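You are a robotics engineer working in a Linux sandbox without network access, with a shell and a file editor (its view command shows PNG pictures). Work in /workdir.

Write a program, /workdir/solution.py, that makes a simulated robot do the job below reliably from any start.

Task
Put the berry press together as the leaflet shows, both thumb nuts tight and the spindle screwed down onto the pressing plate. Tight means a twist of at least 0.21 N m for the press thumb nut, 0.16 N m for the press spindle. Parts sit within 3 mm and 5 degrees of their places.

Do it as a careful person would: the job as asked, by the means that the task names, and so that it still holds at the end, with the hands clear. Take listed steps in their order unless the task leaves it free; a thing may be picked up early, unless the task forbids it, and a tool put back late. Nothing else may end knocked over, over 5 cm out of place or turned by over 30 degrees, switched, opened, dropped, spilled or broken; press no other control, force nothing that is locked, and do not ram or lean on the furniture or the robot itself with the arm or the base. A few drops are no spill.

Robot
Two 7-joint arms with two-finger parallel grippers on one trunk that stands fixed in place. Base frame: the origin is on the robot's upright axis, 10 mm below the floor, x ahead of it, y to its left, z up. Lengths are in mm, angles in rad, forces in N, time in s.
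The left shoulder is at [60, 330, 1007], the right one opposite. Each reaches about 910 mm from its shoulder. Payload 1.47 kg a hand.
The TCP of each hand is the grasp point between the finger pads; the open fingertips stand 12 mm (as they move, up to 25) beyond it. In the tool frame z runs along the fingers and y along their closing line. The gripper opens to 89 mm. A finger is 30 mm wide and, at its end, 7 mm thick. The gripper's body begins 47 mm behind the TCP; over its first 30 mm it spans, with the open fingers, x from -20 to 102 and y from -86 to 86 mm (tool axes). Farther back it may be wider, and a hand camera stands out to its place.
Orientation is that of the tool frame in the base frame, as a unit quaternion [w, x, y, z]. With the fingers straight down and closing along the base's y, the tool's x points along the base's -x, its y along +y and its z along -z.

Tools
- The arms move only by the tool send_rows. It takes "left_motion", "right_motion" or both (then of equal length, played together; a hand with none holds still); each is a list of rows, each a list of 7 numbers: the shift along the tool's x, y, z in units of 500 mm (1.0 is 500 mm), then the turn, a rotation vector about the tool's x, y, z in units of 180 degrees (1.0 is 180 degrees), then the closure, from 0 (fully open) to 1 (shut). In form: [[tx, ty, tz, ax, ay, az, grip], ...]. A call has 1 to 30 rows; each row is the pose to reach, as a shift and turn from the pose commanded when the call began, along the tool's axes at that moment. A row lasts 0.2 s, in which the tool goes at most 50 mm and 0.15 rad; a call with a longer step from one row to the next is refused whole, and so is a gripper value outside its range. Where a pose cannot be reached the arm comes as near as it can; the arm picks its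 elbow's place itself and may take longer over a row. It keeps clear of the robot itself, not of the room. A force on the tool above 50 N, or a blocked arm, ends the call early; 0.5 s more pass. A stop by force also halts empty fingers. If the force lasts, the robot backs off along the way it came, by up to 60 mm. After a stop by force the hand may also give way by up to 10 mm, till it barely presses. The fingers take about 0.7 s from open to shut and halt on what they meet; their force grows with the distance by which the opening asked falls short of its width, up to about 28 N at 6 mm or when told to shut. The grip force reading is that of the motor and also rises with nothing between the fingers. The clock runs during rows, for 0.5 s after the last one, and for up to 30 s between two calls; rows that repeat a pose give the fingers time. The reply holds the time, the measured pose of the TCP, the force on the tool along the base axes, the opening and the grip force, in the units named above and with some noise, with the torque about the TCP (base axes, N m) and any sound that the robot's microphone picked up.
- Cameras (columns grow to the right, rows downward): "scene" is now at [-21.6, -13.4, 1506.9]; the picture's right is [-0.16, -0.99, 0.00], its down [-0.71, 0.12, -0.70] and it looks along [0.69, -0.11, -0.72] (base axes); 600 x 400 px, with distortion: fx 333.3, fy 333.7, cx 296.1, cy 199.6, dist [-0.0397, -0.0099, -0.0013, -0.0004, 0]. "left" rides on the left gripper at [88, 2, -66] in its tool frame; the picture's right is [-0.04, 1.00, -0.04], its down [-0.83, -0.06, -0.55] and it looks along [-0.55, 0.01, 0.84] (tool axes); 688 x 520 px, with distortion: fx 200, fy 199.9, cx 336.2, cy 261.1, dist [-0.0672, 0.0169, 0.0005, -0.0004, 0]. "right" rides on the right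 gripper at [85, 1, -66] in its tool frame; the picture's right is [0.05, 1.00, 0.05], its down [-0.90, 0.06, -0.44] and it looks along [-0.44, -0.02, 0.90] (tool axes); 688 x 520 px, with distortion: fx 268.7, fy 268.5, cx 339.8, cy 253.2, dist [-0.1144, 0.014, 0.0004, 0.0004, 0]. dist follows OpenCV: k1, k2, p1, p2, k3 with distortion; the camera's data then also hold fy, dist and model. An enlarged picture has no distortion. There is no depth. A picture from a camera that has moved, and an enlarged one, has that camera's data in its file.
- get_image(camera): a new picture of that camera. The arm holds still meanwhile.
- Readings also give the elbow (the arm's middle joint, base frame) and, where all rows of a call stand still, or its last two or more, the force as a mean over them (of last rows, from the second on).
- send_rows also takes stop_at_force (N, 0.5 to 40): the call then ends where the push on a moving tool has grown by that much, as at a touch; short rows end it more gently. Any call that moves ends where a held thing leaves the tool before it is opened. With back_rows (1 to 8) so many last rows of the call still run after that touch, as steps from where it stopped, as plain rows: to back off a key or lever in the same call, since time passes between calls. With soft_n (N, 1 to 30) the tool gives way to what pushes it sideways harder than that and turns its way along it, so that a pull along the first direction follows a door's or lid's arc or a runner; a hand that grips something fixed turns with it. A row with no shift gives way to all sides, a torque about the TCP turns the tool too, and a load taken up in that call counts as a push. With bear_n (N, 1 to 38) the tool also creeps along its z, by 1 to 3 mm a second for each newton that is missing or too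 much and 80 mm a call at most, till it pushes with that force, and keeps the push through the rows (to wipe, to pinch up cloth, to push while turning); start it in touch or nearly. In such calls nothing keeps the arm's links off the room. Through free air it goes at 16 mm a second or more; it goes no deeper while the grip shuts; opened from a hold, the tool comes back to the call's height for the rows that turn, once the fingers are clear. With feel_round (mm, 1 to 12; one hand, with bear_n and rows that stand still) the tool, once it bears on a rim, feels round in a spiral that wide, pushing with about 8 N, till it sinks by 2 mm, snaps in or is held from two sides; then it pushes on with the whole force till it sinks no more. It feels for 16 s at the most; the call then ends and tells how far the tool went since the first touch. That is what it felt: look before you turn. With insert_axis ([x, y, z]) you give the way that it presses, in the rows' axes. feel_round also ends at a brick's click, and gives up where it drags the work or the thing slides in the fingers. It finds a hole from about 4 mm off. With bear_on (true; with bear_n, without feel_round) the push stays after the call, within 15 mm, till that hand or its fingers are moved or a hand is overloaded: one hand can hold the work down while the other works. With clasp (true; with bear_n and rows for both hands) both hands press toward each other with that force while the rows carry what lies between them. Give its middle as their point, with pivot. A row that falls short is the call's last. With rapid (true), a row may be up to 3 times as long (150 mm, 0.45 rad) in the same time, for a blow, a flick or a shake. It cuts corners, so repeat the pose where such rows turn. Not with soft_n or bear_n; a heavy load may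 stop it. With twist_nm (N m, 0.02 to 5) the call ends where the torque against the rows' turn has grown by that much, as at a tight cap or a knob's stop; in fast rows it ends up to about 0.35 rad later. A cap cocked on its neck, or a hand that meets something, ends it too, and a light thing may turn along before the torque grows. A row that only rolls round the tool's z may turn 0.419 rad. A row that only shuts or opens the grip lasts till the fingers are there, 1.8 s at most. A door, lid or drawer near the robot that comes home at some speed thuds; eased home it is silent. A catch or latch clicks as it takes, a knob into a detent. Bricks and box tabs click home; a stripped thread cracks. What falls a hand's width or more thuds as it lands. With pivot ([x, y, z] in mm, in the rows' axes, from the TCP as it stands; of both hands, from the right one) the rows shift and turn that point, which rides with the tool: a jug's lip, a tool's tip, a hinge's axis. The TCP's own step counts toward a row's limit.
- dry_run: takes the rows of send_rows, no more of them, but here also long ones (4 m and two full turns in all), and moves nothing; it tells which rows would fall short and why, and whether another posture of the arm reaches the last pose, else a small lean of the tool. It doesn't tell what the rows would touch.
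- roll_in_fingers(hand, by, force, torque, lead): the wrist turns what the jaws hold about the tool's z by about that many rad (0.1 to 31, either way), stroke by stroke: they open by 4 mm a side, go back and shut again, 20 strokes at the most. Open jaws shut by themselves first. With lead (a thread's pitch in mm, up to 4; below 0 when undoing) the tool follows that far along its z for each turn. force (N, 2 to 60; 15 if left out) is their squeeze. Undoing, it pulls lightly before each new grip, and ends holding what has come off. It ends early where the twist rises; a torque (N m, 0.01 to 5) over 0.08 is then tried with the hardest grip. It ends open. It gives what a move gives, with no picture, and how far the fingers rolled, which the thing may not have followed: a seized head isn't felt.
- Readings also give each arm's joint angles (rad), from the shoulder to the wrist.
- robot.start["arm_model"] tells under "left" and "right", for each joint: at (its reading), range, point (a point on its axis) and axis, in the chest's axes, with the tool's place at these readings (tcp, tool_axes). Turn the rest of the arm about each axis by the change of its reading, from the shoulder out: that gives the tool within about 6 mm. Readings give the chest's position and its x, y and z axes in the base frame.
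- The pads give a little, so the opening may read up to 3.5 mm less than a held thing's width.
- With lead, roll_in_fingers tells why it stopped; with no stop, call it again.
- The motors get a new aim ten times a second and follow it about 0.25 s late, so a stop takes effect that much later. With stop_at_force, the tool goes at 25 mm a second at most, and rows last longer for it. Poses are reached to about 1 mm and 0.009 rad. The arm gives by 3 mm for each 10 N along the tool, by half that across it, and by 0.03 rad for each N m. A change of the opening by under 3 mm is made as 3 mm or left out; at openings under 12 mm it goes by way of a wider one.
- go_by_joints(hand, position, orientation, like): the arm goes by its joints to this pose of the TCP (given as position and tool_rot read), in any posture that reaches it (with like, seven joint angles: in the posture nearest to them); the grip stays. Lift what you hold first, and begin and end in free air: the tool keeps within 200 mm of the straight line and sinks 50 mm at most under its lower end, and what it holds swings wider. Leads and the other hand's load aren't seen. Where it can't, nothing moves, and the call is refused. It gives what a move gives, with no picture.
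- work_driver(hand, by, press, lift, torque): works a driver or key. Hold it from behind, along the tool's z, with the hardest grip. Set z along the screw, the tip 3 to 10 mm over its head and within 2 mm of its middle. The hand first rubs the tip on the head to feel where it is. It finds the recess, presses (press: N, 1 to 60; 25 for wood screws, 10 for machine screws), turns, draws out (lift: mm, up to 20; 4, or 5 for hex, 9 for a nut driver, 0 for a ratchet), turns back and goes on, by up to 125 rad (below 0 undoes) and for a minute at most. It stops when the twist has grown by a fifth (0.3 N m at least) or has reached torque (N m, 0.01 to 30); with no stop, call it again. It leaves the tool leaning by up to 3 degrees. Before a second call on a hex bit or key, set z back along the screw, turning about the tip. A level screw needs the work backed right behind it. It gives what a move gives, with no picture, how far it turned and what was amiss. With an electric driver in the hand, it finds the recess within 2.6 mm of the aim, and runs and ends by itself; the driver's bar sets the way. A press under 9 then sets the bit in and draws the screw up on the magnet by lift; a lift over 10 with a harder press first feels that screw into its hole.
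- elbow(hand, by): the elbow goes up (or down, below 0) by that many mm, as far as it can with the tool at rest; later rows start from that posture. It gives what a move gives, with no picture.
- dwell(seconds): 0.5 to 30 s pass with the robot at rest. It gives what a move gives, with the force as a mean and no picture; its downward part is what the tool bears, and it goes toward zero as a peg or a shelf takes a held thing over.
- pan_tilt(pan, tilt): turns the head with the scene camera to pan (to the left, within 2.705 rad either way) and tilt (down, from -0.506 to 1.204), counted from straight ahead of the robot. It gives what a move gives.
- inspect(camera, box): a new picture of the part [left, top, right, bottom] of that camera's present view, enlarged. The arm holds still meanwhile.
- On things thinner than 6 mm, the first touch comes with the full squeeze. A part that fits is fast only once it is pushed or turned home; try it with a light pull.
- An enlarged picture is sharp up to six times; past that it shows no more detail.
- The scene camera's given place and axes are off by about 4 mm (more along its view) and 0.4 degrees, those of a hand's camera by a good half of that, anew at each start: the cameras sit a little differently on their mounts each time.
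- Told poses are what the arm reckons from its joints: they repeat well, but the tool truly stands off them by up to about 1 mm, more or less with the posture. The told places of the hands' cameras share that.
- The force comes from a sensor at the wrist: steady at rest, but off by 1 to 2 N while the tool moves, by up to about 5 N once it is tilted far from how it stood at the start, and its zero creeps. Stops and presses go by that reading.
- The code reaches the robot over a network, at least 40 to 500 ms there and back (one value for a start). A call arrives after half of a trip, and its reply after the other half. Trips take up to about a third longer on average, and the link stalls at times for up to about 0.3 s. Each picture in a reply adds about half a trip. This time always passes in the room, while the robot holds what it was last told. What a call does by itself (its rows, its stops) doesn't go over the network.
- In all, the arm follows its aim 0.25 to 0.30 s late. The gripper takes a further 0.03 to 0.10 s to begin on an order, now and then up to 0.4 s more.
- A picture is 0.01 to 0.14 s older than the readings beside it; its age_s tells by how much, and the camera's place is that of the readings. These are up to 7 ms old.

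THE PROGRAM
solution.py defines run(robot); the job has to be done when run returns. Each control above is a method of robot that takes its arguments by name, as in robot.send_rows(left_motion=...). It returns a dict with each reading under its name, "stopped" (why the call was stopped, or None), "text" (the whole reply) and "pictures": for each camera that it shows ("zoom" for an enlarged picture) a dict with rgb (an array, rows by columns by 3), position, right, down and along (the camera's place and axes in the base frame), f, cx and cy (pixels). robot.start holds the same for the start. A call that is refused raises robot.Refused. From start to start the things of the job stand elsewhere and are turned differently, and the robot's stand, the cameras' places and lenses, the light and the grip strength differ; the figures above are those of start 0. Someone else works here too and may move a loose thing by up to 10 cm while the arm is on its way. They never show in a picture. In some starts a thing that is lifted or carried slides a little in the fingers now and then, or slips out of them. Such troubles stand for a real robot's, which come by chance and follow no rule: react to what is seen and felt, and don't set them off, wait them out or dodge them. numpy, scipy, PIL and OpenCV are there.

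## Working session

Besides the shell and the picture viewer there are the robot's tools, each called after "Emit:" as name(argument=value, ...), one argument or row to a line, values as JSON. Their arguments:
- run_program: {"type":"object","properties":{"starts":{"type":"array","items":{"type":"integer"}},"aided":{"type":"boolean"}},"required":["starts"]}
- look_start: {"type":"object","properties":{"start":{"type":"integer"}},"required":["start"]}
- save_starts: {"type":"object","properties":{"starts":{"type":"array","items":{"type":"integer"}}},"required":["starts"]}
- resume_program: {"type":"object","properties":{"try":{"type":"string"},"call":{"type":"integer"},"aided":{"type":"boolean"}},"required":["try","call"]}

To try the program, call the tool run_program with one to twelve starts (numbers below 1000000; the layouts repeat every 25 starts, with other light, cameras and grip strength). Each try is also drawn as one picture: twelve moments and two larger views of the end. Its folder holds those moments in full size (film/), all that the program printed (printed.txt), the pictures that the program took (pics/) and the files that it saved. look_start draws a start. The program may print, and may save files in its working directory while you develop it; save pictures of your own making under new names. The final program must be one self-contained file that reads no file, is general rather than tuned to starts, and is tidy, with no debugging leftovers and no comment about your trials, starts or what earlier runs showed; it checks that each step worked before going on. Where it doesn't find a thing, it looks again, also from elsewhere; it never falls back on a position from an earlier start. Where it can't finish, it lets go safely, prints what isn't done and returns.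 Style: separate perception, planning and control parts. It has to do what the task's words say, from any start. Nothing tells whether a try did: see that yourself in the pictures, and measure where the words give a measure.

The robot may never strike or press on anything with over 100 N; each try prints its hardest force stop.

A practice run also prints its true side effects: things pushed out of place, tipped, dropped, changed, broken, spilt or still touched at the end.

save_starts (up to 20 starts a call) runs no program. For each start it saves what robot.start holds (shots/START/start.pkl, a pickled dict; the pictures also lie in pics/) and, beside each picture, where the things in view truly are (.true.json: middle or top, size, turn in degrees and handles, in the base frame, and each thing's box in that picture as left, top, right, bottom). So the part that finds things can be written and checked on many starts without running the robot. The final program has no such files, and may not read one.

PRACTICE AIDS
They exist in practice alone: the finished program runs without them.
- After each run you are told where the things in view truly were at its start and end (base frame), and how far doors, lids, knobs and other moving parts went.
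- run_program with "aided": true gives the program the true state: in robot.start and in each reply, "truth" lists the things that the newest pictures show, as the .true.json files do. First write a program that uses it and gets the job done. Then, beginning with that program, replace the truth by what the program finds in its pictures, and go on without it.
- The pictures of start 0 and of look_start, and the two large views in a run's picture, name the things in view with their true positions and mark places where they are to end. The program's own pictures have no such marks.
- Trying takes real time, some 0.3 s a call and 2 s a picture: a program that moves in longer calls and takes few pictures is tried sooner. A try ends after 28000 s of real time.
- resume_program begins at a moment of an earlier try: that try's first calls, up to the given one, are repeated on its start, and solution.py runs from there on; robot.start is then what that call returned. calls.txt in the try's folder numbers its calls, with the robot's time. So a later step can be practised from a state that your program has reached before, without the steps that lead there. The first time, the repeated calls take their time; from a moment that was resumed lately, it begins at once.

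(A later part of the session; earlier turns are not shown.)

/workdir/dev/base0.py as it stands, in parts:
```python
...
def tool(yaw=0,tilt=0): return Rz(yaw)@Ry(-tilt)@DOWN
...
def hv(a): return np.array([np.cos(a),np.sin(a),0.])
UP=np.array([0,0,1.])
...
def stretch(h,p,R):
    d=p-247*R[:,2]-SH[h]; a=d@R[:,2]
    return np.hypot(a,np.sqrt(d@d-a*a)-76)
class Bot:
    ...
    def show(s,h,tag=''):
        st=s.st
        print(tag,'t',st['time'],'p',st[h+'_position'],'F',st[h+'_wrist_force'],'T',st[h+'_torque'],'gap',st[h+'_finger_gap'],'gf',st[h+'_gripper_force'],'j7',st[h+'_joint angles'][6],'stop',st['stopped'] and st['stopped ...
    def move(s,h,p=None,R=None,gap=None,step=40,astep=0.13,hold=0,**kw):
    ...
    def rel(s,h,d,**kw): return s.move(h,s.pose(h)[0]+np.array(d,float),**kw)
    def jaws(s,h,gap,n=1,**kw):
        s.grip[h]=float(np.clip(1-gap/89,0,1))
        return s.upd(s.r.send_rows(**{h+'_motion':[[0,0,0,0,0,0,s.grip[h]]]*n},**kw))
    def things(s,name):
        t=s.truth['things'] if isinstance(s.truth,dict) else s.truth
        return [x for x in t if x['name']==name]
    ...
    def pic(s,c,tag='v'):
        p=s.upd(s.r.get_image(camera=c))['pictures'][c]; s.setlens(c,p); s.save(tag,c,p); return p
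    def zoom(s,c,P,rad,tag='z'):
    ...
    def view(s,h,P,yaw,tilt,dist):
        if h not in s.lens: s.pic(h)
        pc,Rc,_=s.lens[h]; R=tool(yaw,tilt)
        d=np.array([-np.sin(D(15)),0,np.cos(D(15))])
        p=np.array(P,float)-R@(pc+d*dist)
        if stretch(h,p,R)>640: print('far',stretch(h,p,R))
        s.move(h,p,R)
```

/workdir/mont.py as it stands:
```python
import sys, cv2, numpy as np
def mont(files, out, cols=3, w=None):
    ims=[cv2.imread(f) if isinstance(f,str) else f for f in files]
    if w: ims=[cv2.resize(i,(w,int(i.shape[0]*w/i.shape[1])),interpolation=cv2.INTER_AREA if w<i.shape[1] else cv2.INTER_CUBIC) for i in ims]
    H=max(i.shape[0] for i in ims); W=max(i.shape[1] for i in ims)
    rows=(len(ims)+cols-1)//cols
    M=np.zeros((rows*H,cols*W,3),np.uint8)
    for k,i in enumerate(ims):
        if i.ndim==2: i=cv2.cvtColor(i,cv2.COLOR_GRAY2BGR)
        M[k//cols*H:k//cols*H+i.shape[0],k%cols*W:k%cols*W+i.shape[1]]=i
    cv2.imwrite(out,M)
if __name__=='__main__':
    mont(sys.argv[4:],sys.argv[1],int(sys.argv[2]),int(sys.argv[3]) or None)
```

Emit:
run_program(
  starts=[0],
  aided=true,
)

```text
start 0: the program ran to its end; ended at 125 s after 67 calls; force stops 0; side effects: none; picture: runs/004_start0/film.png
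truly, at the start (base frame, mm): press pan middle [842.0, -128.0, 850.0], turned -103.0 degrees; basket stave middle [590.0, 188.0, 811.0], turned 89.0 degrees; basket stave middle [588.0, 104.0, 811.0], turned 89.0 degrees; basket stave middle [634.0, 187.0, 811.0], turned 89.0 degrees; basket stave middle [632.0, 103.0, 811.0], turned 89.0 degrees; basket stave middle [679.0, 186.0, 811.0], turned -91.0 degrees; basket stave middle [677.0, 102.0, 811.0], turned -91.0 degrees; basket stave middle [724.0, 185.0, 811.0], turned -91.0 degrees; basket stave middle [722.0, 101.0, 811.0], turned -91.0 degrees; basket hoop middle [715.0, -503.0, 772.0], turned -91.0 degrees; pressing plate middle [759.0, -320.0, 813.0], turned 143.0 degrees; press beam middle [599.0, -409.0, 785.0], turned -109.0 degrees; press thumb nut middle [591.0, 275.0, 770.0], turned -139.0 degrees; press thumb nut middle [597.0, 335.0, 758.0], turned -88.0 degrees; press spindle middle [656.0, 309.0, 772.0], turned 106.0 degrees
truly, at the end (base frame, mm): press pan middle [822.0, -128.0, 850.0], turned -100.0 degrees; basket stave middle [590.0, 188.0, 811.0], turned 89.0 degrees; basket stave middle [588.0, 104.0, 811.0], turned 89.0 degrees; basket stave middle [634.0, 187.0, 811.0], turned 89.0 degrees; basket stave middle [632.0, 103.0, 811.0], turned 89.0 degrees; basket stave middle [679.0, 186.0, 811.0], turned -91.0 degrees; basket stave middle [677.0, 102.0, 811.0], turned -91.0 degrees; basket stave middle [724.0, 185.0, 811.0], turned -91.0 degrees; basket stave middle [722.0, 101.0, 811.0], turned -91.0 degrees; basket hoop middle [715.0, -503.0, 772.0], turned -91.0 degrees; pressing plate middle [759.0, -320.0, 813.0], turned 143.0 degrees; press beam middle [599.0, -409.0,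 785.0], turned -109.0 degrees; press thumb nut middle [591.0, 275.0, 770.0], turned -139.0 degrees; press thumb nut middle [597.0, 335.0, 758.0], turned -88.0 degrees; press spindle middle [656.0, 309.0, 772.0], turned 106.0 degrees; stave board middle [689.0, 171.0, 773.0], turned -91.0 degrees
 t 6.6 p [560.0, -199.6, 1050.9] F [0.1, -0.1, 0.9] T [0.02, 0.01, 0.01] gap 88.8 gf 0.1 j7 0.211 stop None
 t 13.4 p [500.2, 400.0, 1050.2] F [0.0, -0.1, 0.0] T [0.02, 0.0, 0.01] gap 88.8 gf 0.1 j7 -0.154 stop None
 t 15.7 p [704.4, -94.9, 872.6] F [0.2, 0.6, 0.1] T [-0.07, 0.03, -0.04] gap 49.9 gf 0.0 j7 0.902 stop None
 t 19.9 p [745.8, -106.4, 812.0] F [0.6, 0.1, 0.1] T [-0.02, 0.08, -0.01] gap 49.9 gf 0.0 j7 0.864 stop None
 t 21.9 p [744.9, -106.4, 812.3] F [-2.3, 0.2, 0.4] T [0.04, 0.06, 0.22] gap 23.5 gf 28.5 j7 0.862 stop None
 t 24.6 p [678.1, -99.9, 812.8] F [0.3, 0.3, -0.1] T [-0.03, 0.04, -0.02] gap 0.0 gf 22.7 j7 0.951 stop stopped in row 8 (right hand): the held thing left the tool; the commanded pose is now the measured one
 t 27.0 p [605.4, -93.9, 811.7] F [0.4, 0.1, -0.2] T [-0.03, 0.05, -0.01] gap 0.0 gf 22.6 j7 1.038 stop None
 t 29.4 p [535.1, -86.8, 813.3] F [0.4, 0.4, -0.1] T [-0.06, 0.05, -0.04] gap 0.0 gf 22.7 j7 1.112 stop None
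 t 31.8 p [465.5, -81.3, 811.8] F [0.1, 0.3, 0.1] T [-0.04, 0.03, -0.02] gap 0.0 gf 23.2 j7 1.176 stop None
 t 38.5 p [515.6, -88.4, 1018.3] F [0.4, -0.4, 0.0] T [0.04, 0.05, 0.02] gap 88.8 gf 0.1 j7 0.527 stop None
 t 40.8 p [403.7, -88.4, 951.4] F [0.4, 0.6, 0.0] T [-0.06, 0.07, -0.06] gap 88.8 gf 0.1 j7 0.702 stop None
far 691.1773727670719
 t 44.9 p [617.2, -87.6, 1046.5] F [0.1, -0.3, 0.2] T [0.04, 0.01, 0.0] gap 88.8 gf 0.1 j7 0.766 stop None
 t 50.2 p [572.4, -51.5, 1053.5] F [0.4, 0.0, 0.2] T [0.01, 0.07, -0.01] gap 88.8 gf 0.2 j7 -0.73 stop None
 t 57.6 p [587.3, -127.4, 1053.3] F [0.4, 0.6, 0.0] T [-0.07, 0.07, 0.01] gap 88.8 gf 0.1 j7 2.21 stop None
 t 64.6 p [353.6, -190.5, 911.7] F [0.6, 0.4, 0.0] T [-0.03, 0.04, -0.02] gap 88.8 gf 0.1 j7 2.615 stop None
[{'name': 'press pan', 'centre': [822.0, -128.0, 850.0], 'size': [234.0, 206.0, 201.0], 'yaw': -100.0, 'tilt': 0, 'foot_top_z': [750.0, 951.0]}]
 t 94.0 p [528.4, -45.3, 1029.8] F [0.0, -0.2, -0.4] T [0.03, 0.0, 0.01] gap 88.8 gf 0.1 j7 0.044 stop None
 t 96.4 p [454.4, 18.3, 967.0] F [-0.1, -0.3, -0.3] T [0.02, -0.05, 0.04] gap 88.8 gf 0.0 j7 -0.656 stop None
 t 124.6 p [499.6, 300.0, 1000.2] F [0.3, 0.1, -0.3] T [-0.01, 0.04, 0.0] gap 88.8 gf 0.0 j7 0.26 stop None
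```

```bash
cd /workdir; ls runs/004_start0/*.jpg | xargs -n1 basename | tr '\n' ' '; python3 mont.py v/a.png 3 560 runs/004_start0/00[23]_spout*.jpg runs/004_start0/*_{beam,hoop,plate}*.jpg  runs/004_start0/*_small*.jpg runs/004_start0/*6_rack*.jpg
```

```text
001_spout_right.jpg 002_spout_right.jpg 003_spout_right.jpg 004_spout_right.jpg 005_pan_right.jpg 006_pan_right.jpg 007_pan_right.jpg 008_pan_right.jpg 009_pan_right.jpg 010_side_right.jpg 011_post_right.jpg 012_side_right.jpg 013_beam_right.jpg 014_beam_right.jpg 015_hoop_right.jpg 016_hoop_right.jpg 017_plate_right.jpg 018_plate_right.jpg 019_v_scene.jpg 020_pan_scene.jpg 021_pan_left.jpg 022_pan_left.jpg 023_rack_left.jpg 024_rack_left.jpg 025_rack_left.jpg 026_small_left.jpg 027_small_left.jpg 028_small_left.jpg [ WARN:0@0.028] global loadsave.cpp:275 findDecoder imread_('runs/004_start0/*6_rack*.jpg'): can't open/read file: check file path/integrity
Traceback (most recent call last):
  File "/workdir/mont.py", line 13, in <module>
    mont(sys.argv[4:],sys.argv[1],int(sys.argv[2]),int(sys.argv[3]) or None)
    ~~~~^^^^^^^^^^^^^^^^^^^^^^^^^^^^^^^^^^^^^^^^^^^^^^^^^^^^^^^^^^^^^^^^^^^^
  File "/workdir/mont.py", line 4, in mont
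    if w: ims=[cv2.resize(i,(w,int(i.shape[0]*w/i.shape[1])),interpolation=cv2.INTER_AREA if w<i.shape[1] else cv2.INTER_CUBIC) for i in ims]
                                   ^^^^^^^
AttributeError: 'NoneType' object has no attribute 'shape'
```

View /workdir/v/a.png

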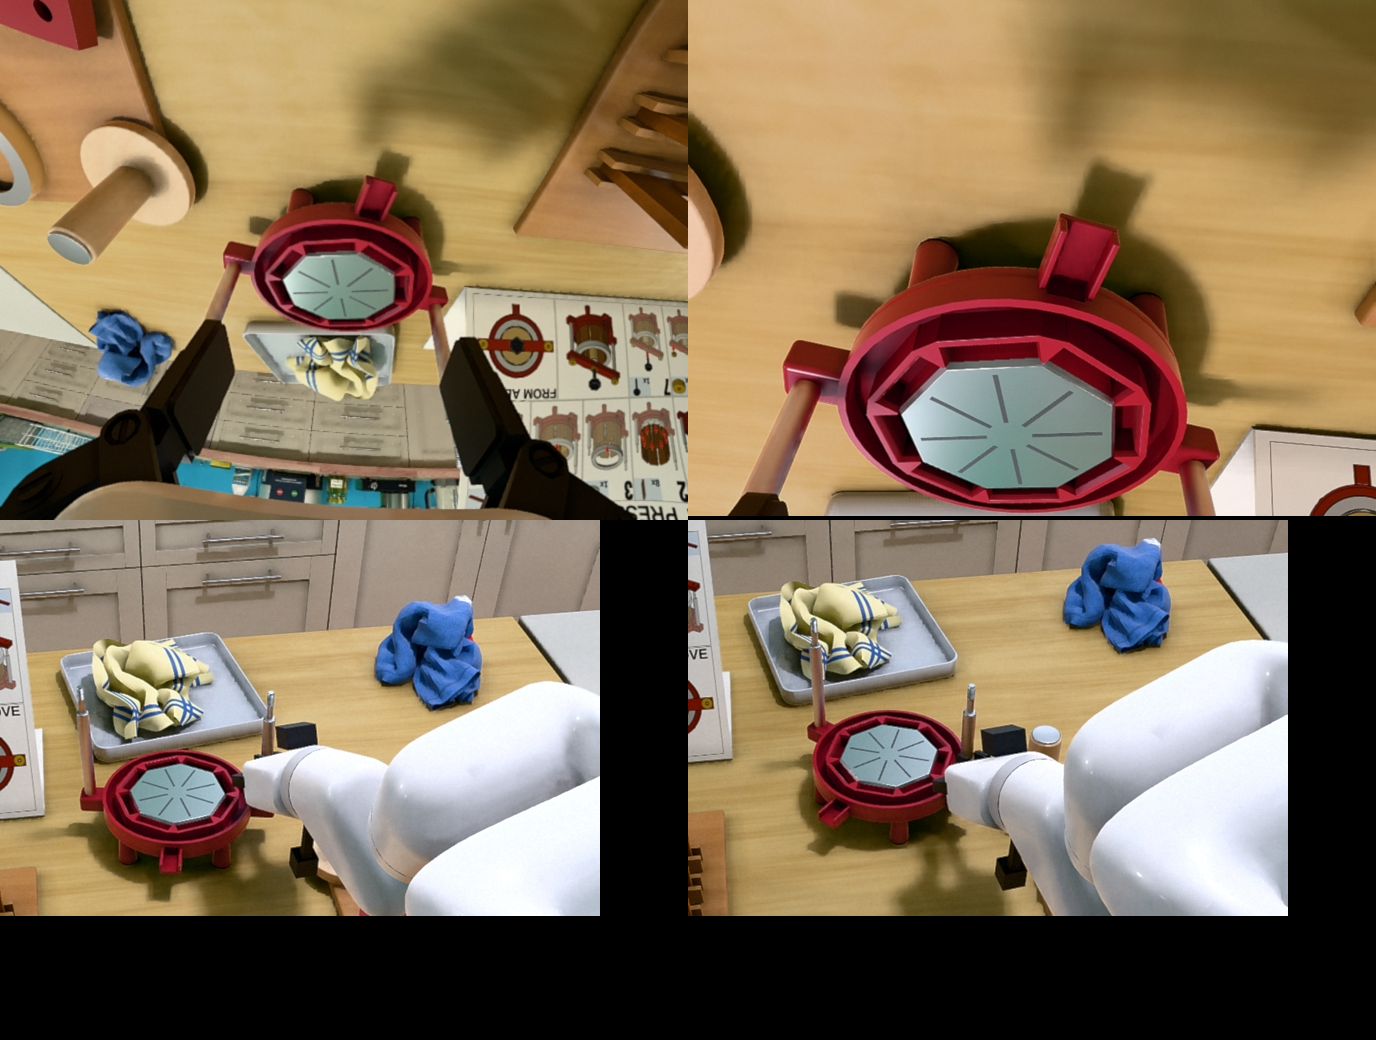

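```bash
cd /workdir; sed -i 's/    if w: ims/    ims=[i for i in ims if i is not None] or [np.zeros((20,20,3),np.uint8)]\n    if w: ims/' mont.py; python3 mont.py v/a.png 3 560 runs/004_start0/00[123]_spout*.jpg runs/004_start0/01[468]*.jpg  runs/004_start0/02[356]*.jpg
```

```text
(no output)
```

View /workdir/v/a.png

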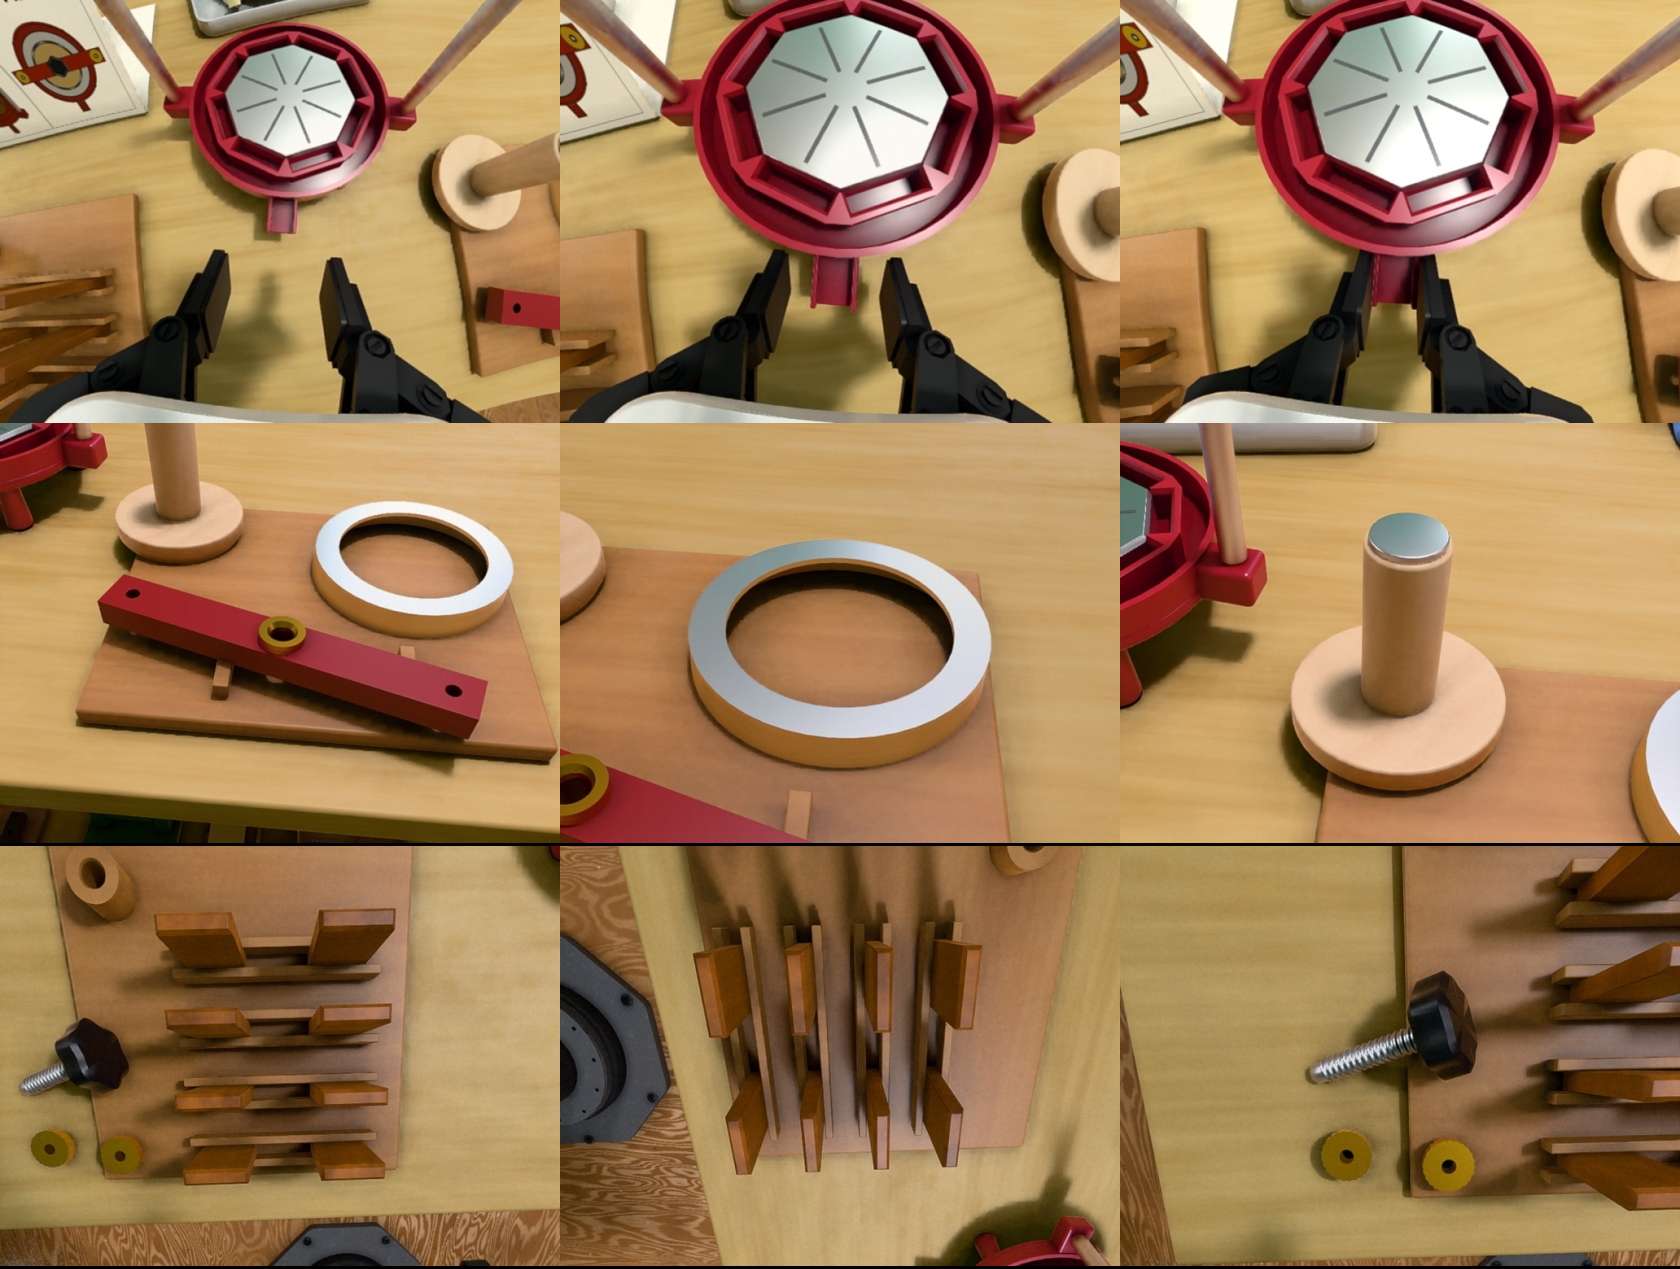

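```bash
cd /workdir; cat > dev/meas.py <<'E'
"""offline tool: fit parametrised curves to edges in many pictures"""
import numpy as np, cv2, pickle, glob
from scipy.spatial.transform import Rotation as Rot
from scipy.ndimage import map_coordinates
D=np.radians
class Pic:
    def __init__(s,f,half=0.0):
        d=pickle.load(open(f,'rb')); p=d['pic']; s.d=d; s.cam=d['cam']; s.rgb=p['rgb']; s.name=f
        s.pos=np.array(p['position']); R=np.array([p['right'],p['down'],p['along']]).T; u,_,v=np.linalg.svd(R); s.R=u@v
        s.f=np.array([p['f'],p.get('fy',p['f'])]); s.c=np.array([p['cx'],p['cy']])-half; s.k=np.array(p.get('dist',np.zeros(5)))
        s.im=cv2.GaussianBlur(np.sqrt(s.rgb.astype(np.float32)*255),(0,0),0.8)
    def pose(s,cal=np.zeros(6)):
        return s.pos+s.R@cal[:3], s.R@Rot.from_rotvec(cal[3:]/1000).as_matrix()
    def proj(s,P,cal=np.zeros(6)):
        pos,R=s.pose(cal); q=(P-pos)@R; x=q[...,:2]/q[...,2:]; r2=(x*x).sum(-1,keepdims=True); k=s.k
        X,Y=x[...,:1],x[...,1:]
        x=x*(1+k[0]*r2+k[1]*r2*r2)+np.concatenate([2*k[2]*X*Y+k[3]*(r2+2*X*X),k[2]*(r2+2*Y*Y)+2*k[3]*X*Y],-1)
        return x*s.f+s.c
    def ray(s,uv,cal=np.zeros(6)):
        K=np.array([[s.f[0],0,s.c[0]],[0,s.f[1],s.c[1]],[0,0,1]])
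        x=cv2.undistortPointsIter(np.array(uv,float).reshape(-1,1,2),K,s.k,None,None,(3,50,1e-6)).reshape(-1,2)
        pos,R=s.pose(cal); d=np.c_[x,np.ones(len(x))]@R.T
        return pos,d/np.linalg.norm(d,axis=1,keepdims=True)
def circle(r,z,n=60,a0=0,a1=2*np.pi,c=(0,0)):
    a=a0+(np.arange(n)+.5)/n*(a1-a0)
    return np.c_[c[0]+r*np.cos(a),c[1]+r*np.sin(a),np.full(n,z),-np.sin(a),np.cos(a),0*a]
def line(a,b,n=6,m=.08):
    a=np.array(a,float);b=np.array(b,float); u=np.linspace(m,1-m,n)[:,None]
    return np.c_[a+(b-a)*u,np.tile((b-a)/np.linalg.norm(b-a),(n,1))]
def xf(E,R,t=0): return np.c_[E[:,:3]@R.T+t,E[:,3:]@R.T]
def Rz(a): return Rot.from_rotvec([0,0,a]).as_matrix()
def sil(c,r,z0,z1,eye,n=8):
    d=eye[:2]-np.array(c); a=np.arctan2(d[1],d[0]); b=np.arccos(min(1,r/np.hypot(*d)))
    return np.vstack([line([c[0]+r*np.cos(t),c[1]+r*np.sin(t),z0],[c[0]+r*np.cos(t),c[1]+r*np.sin(t),z1],n) for t in(a+b,a-b)])
def near(c,r,z,eye,n=20,far=False,w=None):
    d=eye[:2]-np.array(c); a=np.arctan2(d[1],d[0])+far*np.pi; b=w or np.arccos(min(.99,r/np.hypot(*d)))
    return circle(r,z,n,a-b,a+b,c)
def fit(model,P,free,pics,ranges=(8,5,3,2,1.5,1,1),prior={},out=None,cols=2,w=None):
    """model(P,eye,pic)->Nx6 ; ranges in mm; P holds cam+'0..5' corrections"""
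    def cal(P,c): return np.array([P.get(c+str(i),0.) for i in range(6)])
    for k in free: P.setdefault(k,0.)
    P0=dict(P)
    def uvs(P): return [p.proj(model(P,p.pos,p)[:,:3],cal(P,p.cam)) for p in pics]
    for rg in ranges:
        N=[];Tg=[];W=[];S=[]
        for p,uv in zip(pics,uvs(P)):
            E=model(P,p.pos,p); t=p.proj(E[:,:3]+E[:,3:]*.1,cal(P,p.cam))-uv; t/=np.linalg.norm(t,axis=1,keepdims=True); n=t[:,::-1]*[1,-1]
            sc=p.f[0]/np.median((E[:,:3]-p.pos)@p.R[:,2]); r=max(2,rg*sc); o=np.arange(-r-1,r+1.01,.25)
            g=0
            for a in(-2,0,2):
                q=(uv[:,None]+n[:,None]*o[None,:,None]+t[:,None]*a).astype(np.float32)
                g=g+cv2.remap(p.im,q[...,0],q[...,1],cv2.INTER_CUBIC,borderMode=cv2.BORDER_REPLICATE)/3
            g=np.linalg.norm(g[:,4:]-g[:,:-4],axis=2); o=o[2:-2]
            pk=np.zeros_like(g); pk[:,1:-1]=g[:,1:-1]*(g[:,1:-1]>=g[:,2:])*(g[:,1:-1]>g[:,:-2])
            i=np.argmax(np.sqrt(pk)*np.exp(-(o/r)**2),1); st=pk[np.arange(len(i)),i]
            H,Wd=p.rgb.shape[:2]; ins=(uv[:,0]>3)&(uv[:,1]>3)&(uv[:,0]<Wd-3)&(uv[:,1]<H-3)
            N.append(n);Tg.append(uv+n*o[i][:,None]);W.append(np.clip(st/8,0,1)*ins*(st>2));S.append(np.full(len(i),max(.5,r/4)))
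        N,Tg,W,S=map(np.concatenate,(N,Tg,W,S))
        res=lambda P:((np.concatenate(uvs(P))-Tg)*N).sum(1)
        r0=res(P); J=np.array([(res({**P,k:P[k]+.01})-r0)/.01 for k in free]).T
        pw=np.array([1/prior.get(k,50)**2 for k in free]); off=np.array([P[k]-P0[k] for k in free]); x=np.zeros(len(free))
        for it in range(12):
            r=r0+J@x; ww=W/(1+(r/S/(3 if it<3 else 1))**2)**2/S**2
            A=J.T@(J*ww[:,None])+np.diag(pw); x=np.linalg.solve(A,-J.T@(ww*r0)-pw*off)
        for k,v in zip(free,x): P[k]+=v
    if ranges:
        sd=np.sqrt(np.diag(np.linalg.inv(A)))
        print('inl',round(float(np.mean(abs(r[W>0])<.7)),3),'med',round(float(np.median(abs(r[W>0]))),3),' '.join(f'{k}={P[k]:.2f}'+(f'({s:.1f})' if s>.25 else '') for k,s in zip(free,sd)))
    if out:
        ims=[]
        for p,uv in zip(pics,uvs(P)):
            im=cv2.resize(p.rgb[...,::-1],None,fx=2,fy=2,interpolation=cv2.INTER_CUBIC)
            for u in uv:
                if abs(u).max()<2000: cv2.circle(im,tuple(int(round(x)) for x in (u*2+.5)*16),24,(0,255,0),-1,cv2.LINE_AA,4)
            ims.append(im)
        import sys; sys.path.insert(0,'/workdir'); from mont import mont
        mont(ims,out,cols,w or 1500//cols)
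    return P
def cams(*c): return [k+str(i) for k in c for i in range(6)]
CP={**{k+str(i):(2.5 if i<3 else 4) for k in('left','right') for i in range(6)},**{'scene'+str(i):(5 if i<3 else 7) for i in range(6)}}
E
cat > dev/m1.py <<'E'
from meas import *
def pan(P,eye,p):
    R=Rz(D(P['yaw'])); t=np.array([P['x'],P['y'],P['z']]); e=R.T@(eye-t)
    E=[circle(P['ro'],P['zr']),circle(P['ri'],P['zr'])]
    for k in range(8):
        Q=Rz(D(22.5+45*k)); a=P['ap']; h=a*np.tan(D(22.5))
        E.append(xf(line([a,-h,P['zo']],[a,h,P['zo']]),Q))
        for s in(-1,1): E.append(xf(line([12,s*P['lw'],P['zo']],[44,s*P['lw'],P['zo']]),Q))
    for s in(-1,1): E.append(sil((0,s*P['py']),P['pr'],75,165,e))
    return xf(np.vstack(E),R,t)
pics=[Pic(f) for f in sorted(glob.glob('../runs/004_start0/00[12]*.pkl'))]
P=dict(x=857,y=-131.5,z=750,yaw=-13,ro=88,ri=84,zr=60,ap=53,zo=64,lw=1,py=104,pr=7)
P=fit(pan,P,['x','y','z','yaw'],pics)
P=fit(pan,P,[k for k in P if k!='z'],pics,out='../v/a.png')
E
cd dev; python3 m1.py
```

```text
inl 0.693 med 0.454 x=853.89 y=-131.73 z=749.79 yaw=-12.86
inl 0.995 med 0.128 x=854.56 y=-131.89 yaw=-12.98 ro=84.39 ri=84.39 zr=59.62 ap=52.08 zo=62.65 lw=1.18 py=103.76 pr=6.74
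```

View /workdir/v/a.png

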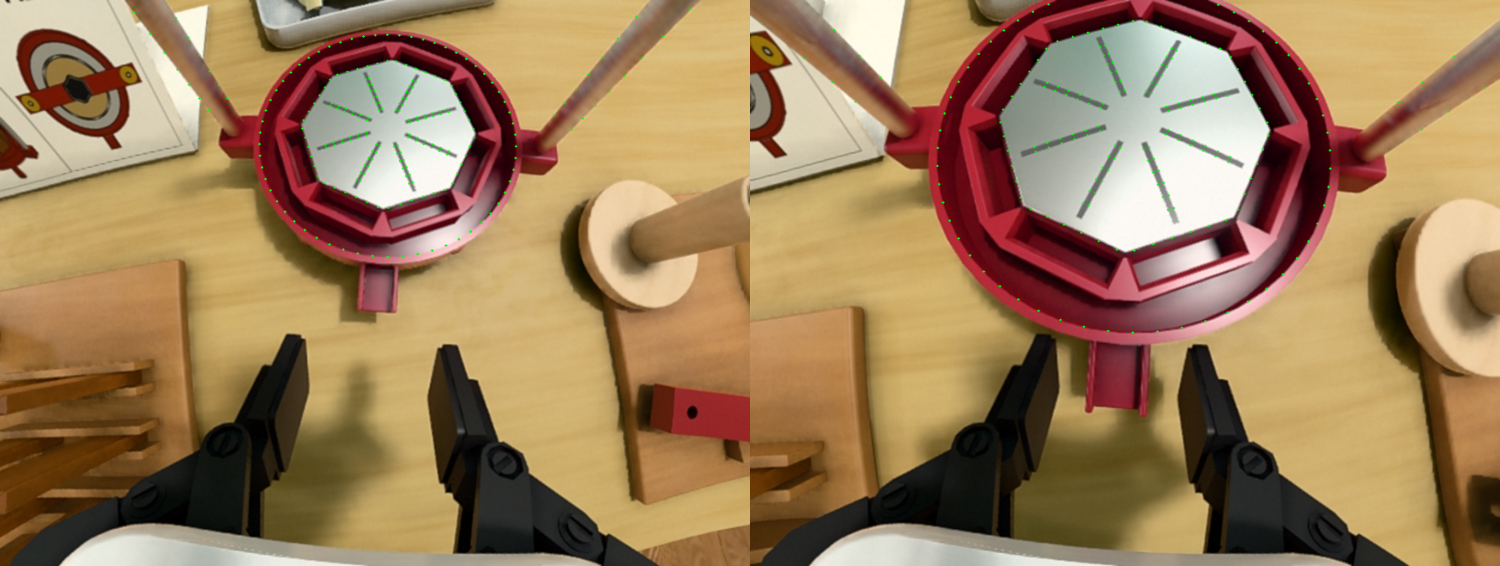

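```bash
cd /workdir; cat >> dev/base0.py <<'E'
def tipz(gap): return np.sqrt(3025-(gap/2-9)**2)-30
def lean(R,heading,a): return Rot.from_rotvec(-a*hv(heading+np.pi/2)).as_matrix()@R
def pan_truth(b):
    pan=b.things('press pan')[0]; s=pan['size'][0]/234
    fw=D(pan['yaw']+90); c=np.array(pan['centre'])+hv(fw)*13.5*s; c[2]=pan['foot_top_z'][0]
    return c,fw,s
E
cat > dev/t2.py <<'E'
def run(robot):
    t0=time.time()
    b=Bot(robot)
    c,fw,s=pan_truth(b)
    b.move('left',[500,400,1050],tool(0,0)); b.show('left')
    psi=fw+np.pi+D(22.5)
    def hookpose(c,psi):
        R=lean(tool(psi-np.pi/2),psi+np.pi,D(12))
        pad=c+hv(psi)*79+UP*50
        return pad-R[:,1]*np.sign(R[:,1]@-hv(psi))*12.5-R[:,2]*25,R
    p,R=hookpose(c,psi); print(stretch('right',p,R))
    b.move('right',[560,-200,1000],R,gap=25); b.show('right')
    b.move('right',p-R[:,2]*50,R); b.show('right')
    b.pic('right','hook')
    b.move('right',p,R,stop_at_force=6); b.show('right')
    b.pic('right','hook')
    goal=np.array([580,-85,c[2]]); d=(goal-c)/np.linalg.norm(goal-c)
    h0=c+hv(psi)*79; h1=goal+d*83
    for k in range(1,101):
        h=h0+(h1-h0)*k/100; e=(h-c)/np.linalg.norm(h-c); c=h-e*79; psi=np.arctan2(e[1],e[0])
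        if k%20==0:
            b.move('right',*hookpose(c,psi),step=10); b.show('right')
    b.pic('right','hook')
    b.rel('right',-hv(psi)*4);b.show('right'); b.rel('right',-b.pose('right')[1][:,2]*50); b.rel('right',UP*170,gap=89)
    print(time.time()-t0)
    P=goal+UP*65
    for yaw,tilt,dist in [(100,-5,320),(0,15,290),(0,50,300),(0,-10,290),(-80,-10,320)]:
        b.view('right',P,D(yaw),D(tilt),dist); b.zoom('right',P,130,'pan')
    c,fw,s=pan_truth(b); print(c,np.degrees(fw))
    b.move('right',[400,-230,1000],tool(D(20),D(50)))
    b.move('right',[410,-230,870],tool(D(35),D(75))); b.show('right'); b.zoom('right',c+UP*100,130,'side')
    b.zoom('right',c+UP*180-hv(fw+np.pi/2)*104,30,'post')
    b.move('right',[400,-520,1050],tool(0,0))
    b.pic('scene'); b.zoom('scene',goal+UP*90,140,'pan')
    for yaw,tilt,dist in [(-40,15,300),(-130,0,300),(50,0,300),(-40,45,300)]:
        b.view('left',P,D(yaw),D(tilt),dist); b.zoom('left',P,130,'pan')
    b.zoom('left',P,70,'pan')
    b.move('left',[500,200,1000],tool(0,0)); b.show('left')
    print(time.time()-t0)
E
cat dev/base0.py dev/t2.py > solution.py
```

```text
(no output)
```

Emit:
run_program(
  starts=[0],
  aided=true,
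)

```text
start 0: the program ran to its end; ended at 84 s after 44 calls; force stops 0; side effects: none; picture: runs/005_start0/film.png
truly, at the start (base frame, mm): press pan middle [842.0, -128.0, 850.0], turned -103.0 degrees; basket stave middle [590.0, 188.0, 811.0], turned 89.0 degrees; basket stave middle [588.0, 104.0, 811.0], turned 89.0 degrees; basket stave middle [634.0, 187.0, 811.0], turned 89.0 degrees; basket stave middle [632.0, 103.0, 811.0], turned 89.0 degrees; basket stave middle [679.0, 186.0, 811.0], turned -91.0 degrees; basket stave middle [677.0, 102.0, 811.0], turned -91.0 degrees; basket stave middle [724.0, 185.0, 811.0], turned -91.0 degrees; basket stave middle [722.0, 101.0, 811.0], turned -91.0 degrees; basket hoop middle [715.0, -503.0, 772.0], turned -91.0 degrees; pressing plate middle [759.0, -320.0, 813.0], turned 143.0 degrees; press beam middle [599.0, -409.0, 785.0], turned -109.0 degrees; press thumb nut middle [591.0, 275.0, 770.0], turned -139.0 degrees; press thumb nut middle [597.0, 335.0, 758.0], turned -88.0 degrees; press spindle middle [656.0, 309.0, 772.0], turned 106.0 degrees
truly, at the end (base frame, mm): press pan middle [834.0, -130.0, 850.0], turned -105.0 degrees; basket stave middle [590.0, 188.0, 811.0], turned 89.0 degrees; basket stave middle [588.0, 104.0, 811.0], turned 89.0 degrees; basket stave middle [634.0, 187.0, 811.0], turned 89.0 degrees; basket stave middle [632.0, 103.0, 811.0], turned 89.0 degrees; basket stave middle [679.0, 186.0, 811.0], turned -91.0 degrees; basket stave middle [677.0, 102.0, 811.0], turned -91.0 degrees; basket stave middle [724.0, 185.0, 811.0], turned -91.0 degrees; basket stave middle [722.0, 101.0, 811.0], turned -91.0 degrees; basket hoop middle [715.0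, -503.0, 772.0], turned -91.0 degrees; pressing plate middle [759.0, -320.0, 813.0], turned 143.0 degrees; press beam middle [599.0, -409.0, 785.0], turned -109.0 degrees; press thumb nut middle [591.0, 275.0, 770.0], turned -139.0 degrees; press thumb nut middle [597.0, 335.0, 758.0], turned -88.0 degrees; press spindle middle [656.0, 309.0, 772.0], turned 106.0 degrees; stave board middle [689.0, 171.0, 773.0], turned -91.0 degrees
 t 6.6 p [499.5, 400.2, 1049.8] F [0.1, -0.2, 0.1] T [0.04, 0.02, 0.0] gap 88.8 gf 0.0 j7 -0.155 stop None
599.4874810658409
 t 10.2 p [560.3, -199.7, 999.6] F [0.1, 0.0, 0.3] T [-0.01, 0.03, 0.01] gap 24.7 gf 0.0 j7 -1.463 stop None
 t 13.0 p [750.4, -148.7, 872.3] F [0.1, 0.2, 0.1] T [-0.03, 0.02, 0.0] gap 24.7 gf 0.0 j7 -1.634 stop None
 t 17.1 p [760.6, -147.3, 822.0] F [-0.7, 0.0, 1.9] T [-0.03, -0.01, 0.01] gap 24.7 gf 0.0 j7 -1.637 stop None
 t 19.9 p [703.0, -130.1, 820.8] F [0.4, 0.0, 0.2] T [-0.01, 0.07, 0.0] gap 25.2 gf 0.0 j7 -1.41 stop None
 t 21.9 p [648.8, -111.6, 821.7] F [0.8, -0.2, 0.4] T [0.03, 0.13, -0.02] gap 25.2 gf 0.1 j7 -1.227 stop None
 t 24.1 p [592.4, -96.9, 821.6] F [0.1, 0.0, 0.1] T [0.01, 0.02, 0.0] gap 25.2 gf 0.1 j7 -1.1 stop None
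 t 26.1 p [537.4, -81.9, 822.7] F [-0.2, -0.2, 0.4] T [0.03, -0.01, 0.01] gap 25.2 gf 0.0 j7 -0.956 stop None
 t 28.1 p [481.0, -67.5, 821.1] F [0.4, 0.2, 0.2] T [-0.02, 0.07, 0.0] gap 25.2 gf 0.1 j7 -0.782 stop None
 t 29.6 p [484.7, -68.0, 820.8] F [0.1, -0.1, 0.1] T [0.01, 0.02, 0.01] gap 25.2 gf 0.0 j7 -0.796 stop None
26.337115049362183
[ 847.03999865 -133.49405711  750.        ] -14.999999999999998
 t 55.7 p [404.4, -229.7, 942.2] F [0.5, 0.6, -0.2] T [-0.04, 0.01, -0.03] gap 88.3 gf 0.0 j7 -1.874 stop None
far 654.2156161846253
far 650.3587611453133
 t 84.2 p [499.4, 199.4, 999.7] F [0.2, 0.2, 0.0] T [-0.03, 0.03, 0.0] gap 88.8 gf 0.0 j7 0.291 stop None
73.82822561264038
```

```bash
cd /workdir; python3 mont.py v/a.png 2 700 runs/005_start0/00[12]_hook*.jpg
```

```text
(no output)
```

View /workdir/v/a.png

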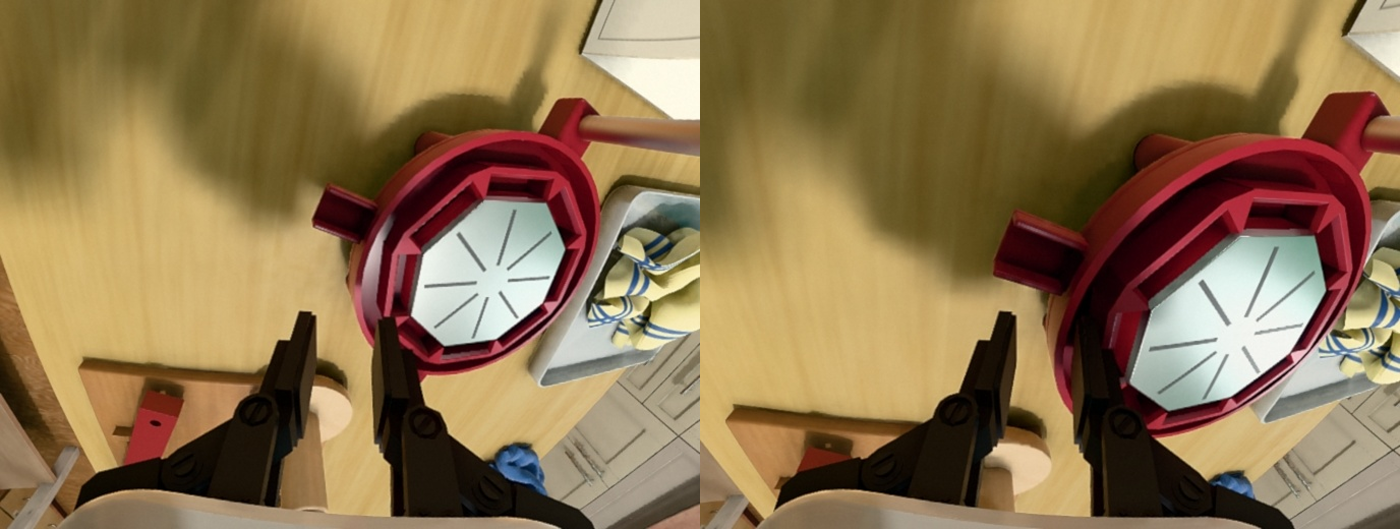

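```bash
cd /workdir; head -9 runs/005_start0/calls.txt; cat > dev/t3.py <<'E'
def run(robot):
    b=Bot(robot); h='right'
    p0,R0=b.pose(h)
    d=hv(D(175))
    for k in range(1,5):
        b.move(h,p0+d*4*k,R0,hold=2); b.show(h)
    b.pic(h); print(b.things('press pan'))
    b.move(h,p0+d*3,R0,hold=2); b.show(h)
    b.pic(h); print(b.things('press pan'))
    b.move(h,p0+d*3-hv(D(189))*7,R0,gap=10,hold=2); b.show(h)
    b.jaws(h,0); b.show(h)
    p0,R0=b.pose(h)
    for k in range(1,5):
        b.move(h,p0+UP*2*k,R0,hold=2); b.show(h)
    b.pic(h); print(b.things('press pan'))
    for k in (4,8,12,20,40,80):
        b.move(h,p0+UP*8+d*k,R0,step=8); b.show(h)
    b.pic(h); print(b.things('press pan'))
E
cat dev/base0.py dev/t3.py > solution.py
```

```text
1 5.1 s send_rows
2 6.6 s send_rows
3 10.2 s send_rows
4 13.0 s send_rows
5 13.3 s get_image
6 17.1 s send_rows
7 17.5 s get_image
8 19.9 s send_rows
9 21.9 s send_rows
```

Emit:
resume_program(
  try="005_start0",
  call=7,
  aided=true,
)

```text
start 0: the program ran to its end; ended at 49 s after 21 calls; force stops 0; side effects: none; picture: runs/006_start0/film.png
truly, at the start (base frame, mm): press pan middle [842.0, -128.0, 850.0], turned -103.0 degrees; basket stave middle [590.0, 188.0, 811.0], turned 89.0 degrees; basket stave middle [588.0, 104.0, 811.0], turned 89.0 degrees; basket stave middle [634.0, 187.0, 811.0], turned 89.0 degrees; basket stave middle [632.0, 103.0, 811.0], turned 89.0 degrees; basket stave middle [679.0, 186.0, 811.0], turned -91.0 degrees; basket stave middle [677.0, 102.0, 811.0], turned -91.0 degrees; basket stave middle [724.0, 185.0, 811.0], turned -91.0 degrees; basket stave middle [722.0, 101.0, 811.0], turned -91.0 degrees; basket hoop middle [715.0, -503.0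, 772.0], turned -91.0 degrees; pressing plate middle [759.0, -320.0, 813.0], turned 143.0 degrees; press beam middle [599.0, -409.0, 785.0], turned -109.0 degrees; press thumb nut middle [591.0, 275.0, 770.0], turned -139.0 degrees; press thumb nut middle [597.0, 335.0, 758.0], turned -88.0 degrees; press spindle middle [656.0, 309.0, 772.0], turned 106.0 degrees
truly, at the end (base frame, mm): press pan middle [830.0, -128.0, 850.0], turned -103.0 degrees; basket stave middle [590.0, 188.0, 811.0], turned 89.0 degrees; basket stave middle [588.0, 104.0, 811.0], turned 89.0 degrees; basket stave middle [634.0, 187.0, 811.0], turned 89.0 degrees; basket stave middle [632.0, 103.0, 811.0], turned 89.0 degrees; basket stave middle [679.0, 186.0, 811.0], turned -91.0 degrees; basket stave middle [677.0, 102.0, 811.0], turned -91.0 degrees; basket stave middle [724.0, 185.0, 811.0], turned -91.0 degrees; basket stave middle [722.0, 101.0, 811.0], turned -91.0 degrees; basket hoop middle [715.0, -503.0, 772.0], turned -91.0 degrees; pressing plate middle [759.0, -320.0, 813.0], turned 143.0 degrees; press beam middle [599.0, -409.0, 785.0], turned -109.0 degrees; press thumb nut middle [591.0, 275.0, 770.0], turned -139.0 degrees; press thumb nut middle [597.0, 335.0, 758.0], turned -88.0 degrees; press spindle middle [656.0, 309.0, 772.0], turned 106.0 degrees; hoop board middle [675.0, -434.0, 762.0], turned -91.0 degrees
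, -0.1, -1.9] T [0.0, -0.09, 0.02] gap 26.9 gf 5.1 j7 -1.639 stop None
 t 21.9 p [750.1, -147.7, 825.2] F [14.2, -0.9, 0.5] T [-0.03, -0.19, -0.16] gap 27.1 gf 6.2 j7 -1.641 stop None
 t 23.3 p [745.8, -146.8, 826.2] F [13.7, -2.0, 3.5] T [0.03, -0.31, -0.27] gap 27.1 gf 6.8 j7 -1.637 stop None
[{'name': 'press pan', 'centre': [834.0, -128.0, 850.0], 'size': [234.0, 206.0, 201.0], 'yaw': -104.0, 'tilt': 0, 'foot_top_z': [750.0, 951.0]}]
 t 25.1 p [750.9, -143.5, 822.2] F [-3.7, -1.7, 10.0] T [0.0, -0.18, -0.08] gap 24.7 gf 0.0 j7 -1.642 stop None
[{'name': 'press pan', 'centre': [834.0, -128.0, 850.0], 'size': [234.0, 206.0, 201.0], 'yaw': -104.0, 'tilt': 0, 'foot_top_z': [750.0, 951.0]}]
 t 27.5 p [758.3, -142.4, 824.0] F [-22.7, -1.9, 17.6] T [0.0, 0.14, -0.07] gap 7.9 gf 8.0 j7 -1.63 stop None
 t 33.3 p [758.3, -142.4, 823.9] F [-22.5, -2.1, 17.5] T [0.03, 0.1, -0.06] gap 7.9 gf 8.2 j7 -1.63 stop None
 t 34.7 p [758.3, -142.4, 823.9] F [-21.8, -2.4, 15.9] T [0.03, 0.16, -0.04] gap 7.9 gf 8.6 j7 -1.63 stop None
 t 36.2 p [758.3, -142.4, 824.0] F [-17.6, -1.2, 10.8] T [-0.01, 0.16, -0.03] gap 7.9 gf 7.7 j7 -1.628 stop None
 t 37.6 p [758.4, -142.4, 824.1] F [-11.7, 0.8, 2.9] T [0.02, 0.21, -0.03] gap 7.9 gf 8.2 j7 -1.644 stop None
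 t 39.4 p [757.2, -144.5, 826.1] F [0.6, 0.3, 1.1] T [0.05, 0.14, -0.39] gap 6.0 gf 27.3 j7 -1.63 stop stopped in row 3 (right hand): the held thing left the tool; the commanded pose is now the measured one
[{'name': 'press pan', 'centre': [834.0, -128.0, 850.0], 'size': [234.0, 206.0, 201.0], 'yaw': -103.0, 'tilt': 0, 'foot_top_z': [750.0, 951.0]}]
 t 40.8 p [755.8, -145.3, 826.3] F [7.8, -1.2, -1.4] T [-0.04, -0.02, -0.5] gap 5.5 gf 27.8 j7 -1.642 stop None
 t 42.2 p [748.7, -138.3, 837.8] F [0.3, 0.3, 0.1] T [-0.03, 0.04, 0.0] gap 0.0 gf 22.3 j7 -1.656 stop stopped in row 2 (right hand): the held thing left the tool; the commanded pose is now the measured one
 t 43.2 p [746.8, -141.1, 833.0] F [0.4, 0.2, 0.6] T [-0.04, 0.07, 0.0] gap 0.0 gf 23.1 j7 -1.642 stop None
 t 44.6 p [737.5, -140.6, 830.9] F [0.2, 0.1, -0.1] T [-0.02, 0.04, 0.0] gap 0.0 gf 21.9 j7 -1.642 stop None
 t 46.0 p [718.8, -139.4, 831.7] F [0.1, 0.2, 0.5] T [-0.02, 0.04, 0.01] gap 0.0 gf 22.5 j7 -1.641 stop None
 t 48.0 p [678.4, -134.9, 832.0] F [0.1, 0.0, 0.5] T [0.0, 0.04, 0.0] gap 0.0 gf 22.4 j7 -1.628 stop None
[{'name': 'press pan', 'centre': [830.0, -128.0, 850.0], 'size': [234.0, 206.0, 201.0], 'yaw': -103.0, 'tilt': 0, 'foot_top_z': [750.0, 951.0]}]
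```

```bash
cd /workdir; head -3 runs/006_start0/printed.txt; python3 mont.py v/a.png 3 600 runs/006_start0/00[123]_*.jpg
```

```text
 t 19.0 p [756.7, -148.2, 821.3] F [3.0, -0.1, 0.9] T [0.0, -0.02, 0.04] gap 25.7 gf 1.7 j7 -1.641 stop None
 t 20.5 p [755.7, -147.8, 821.4] F [11.4, -0.1, -1.9] T [0.0, -0.09, 0.02] gap 26.9 gf 5.1 j7 -1.639 stop None
 t 21.9 p [750.1, -147.7, 825.2] F [14.2, -0.9, 0.5] T [-0.03, -0.19, -0.16] gap 27.1 gf 6.2 j7 -1.641 stop None
```

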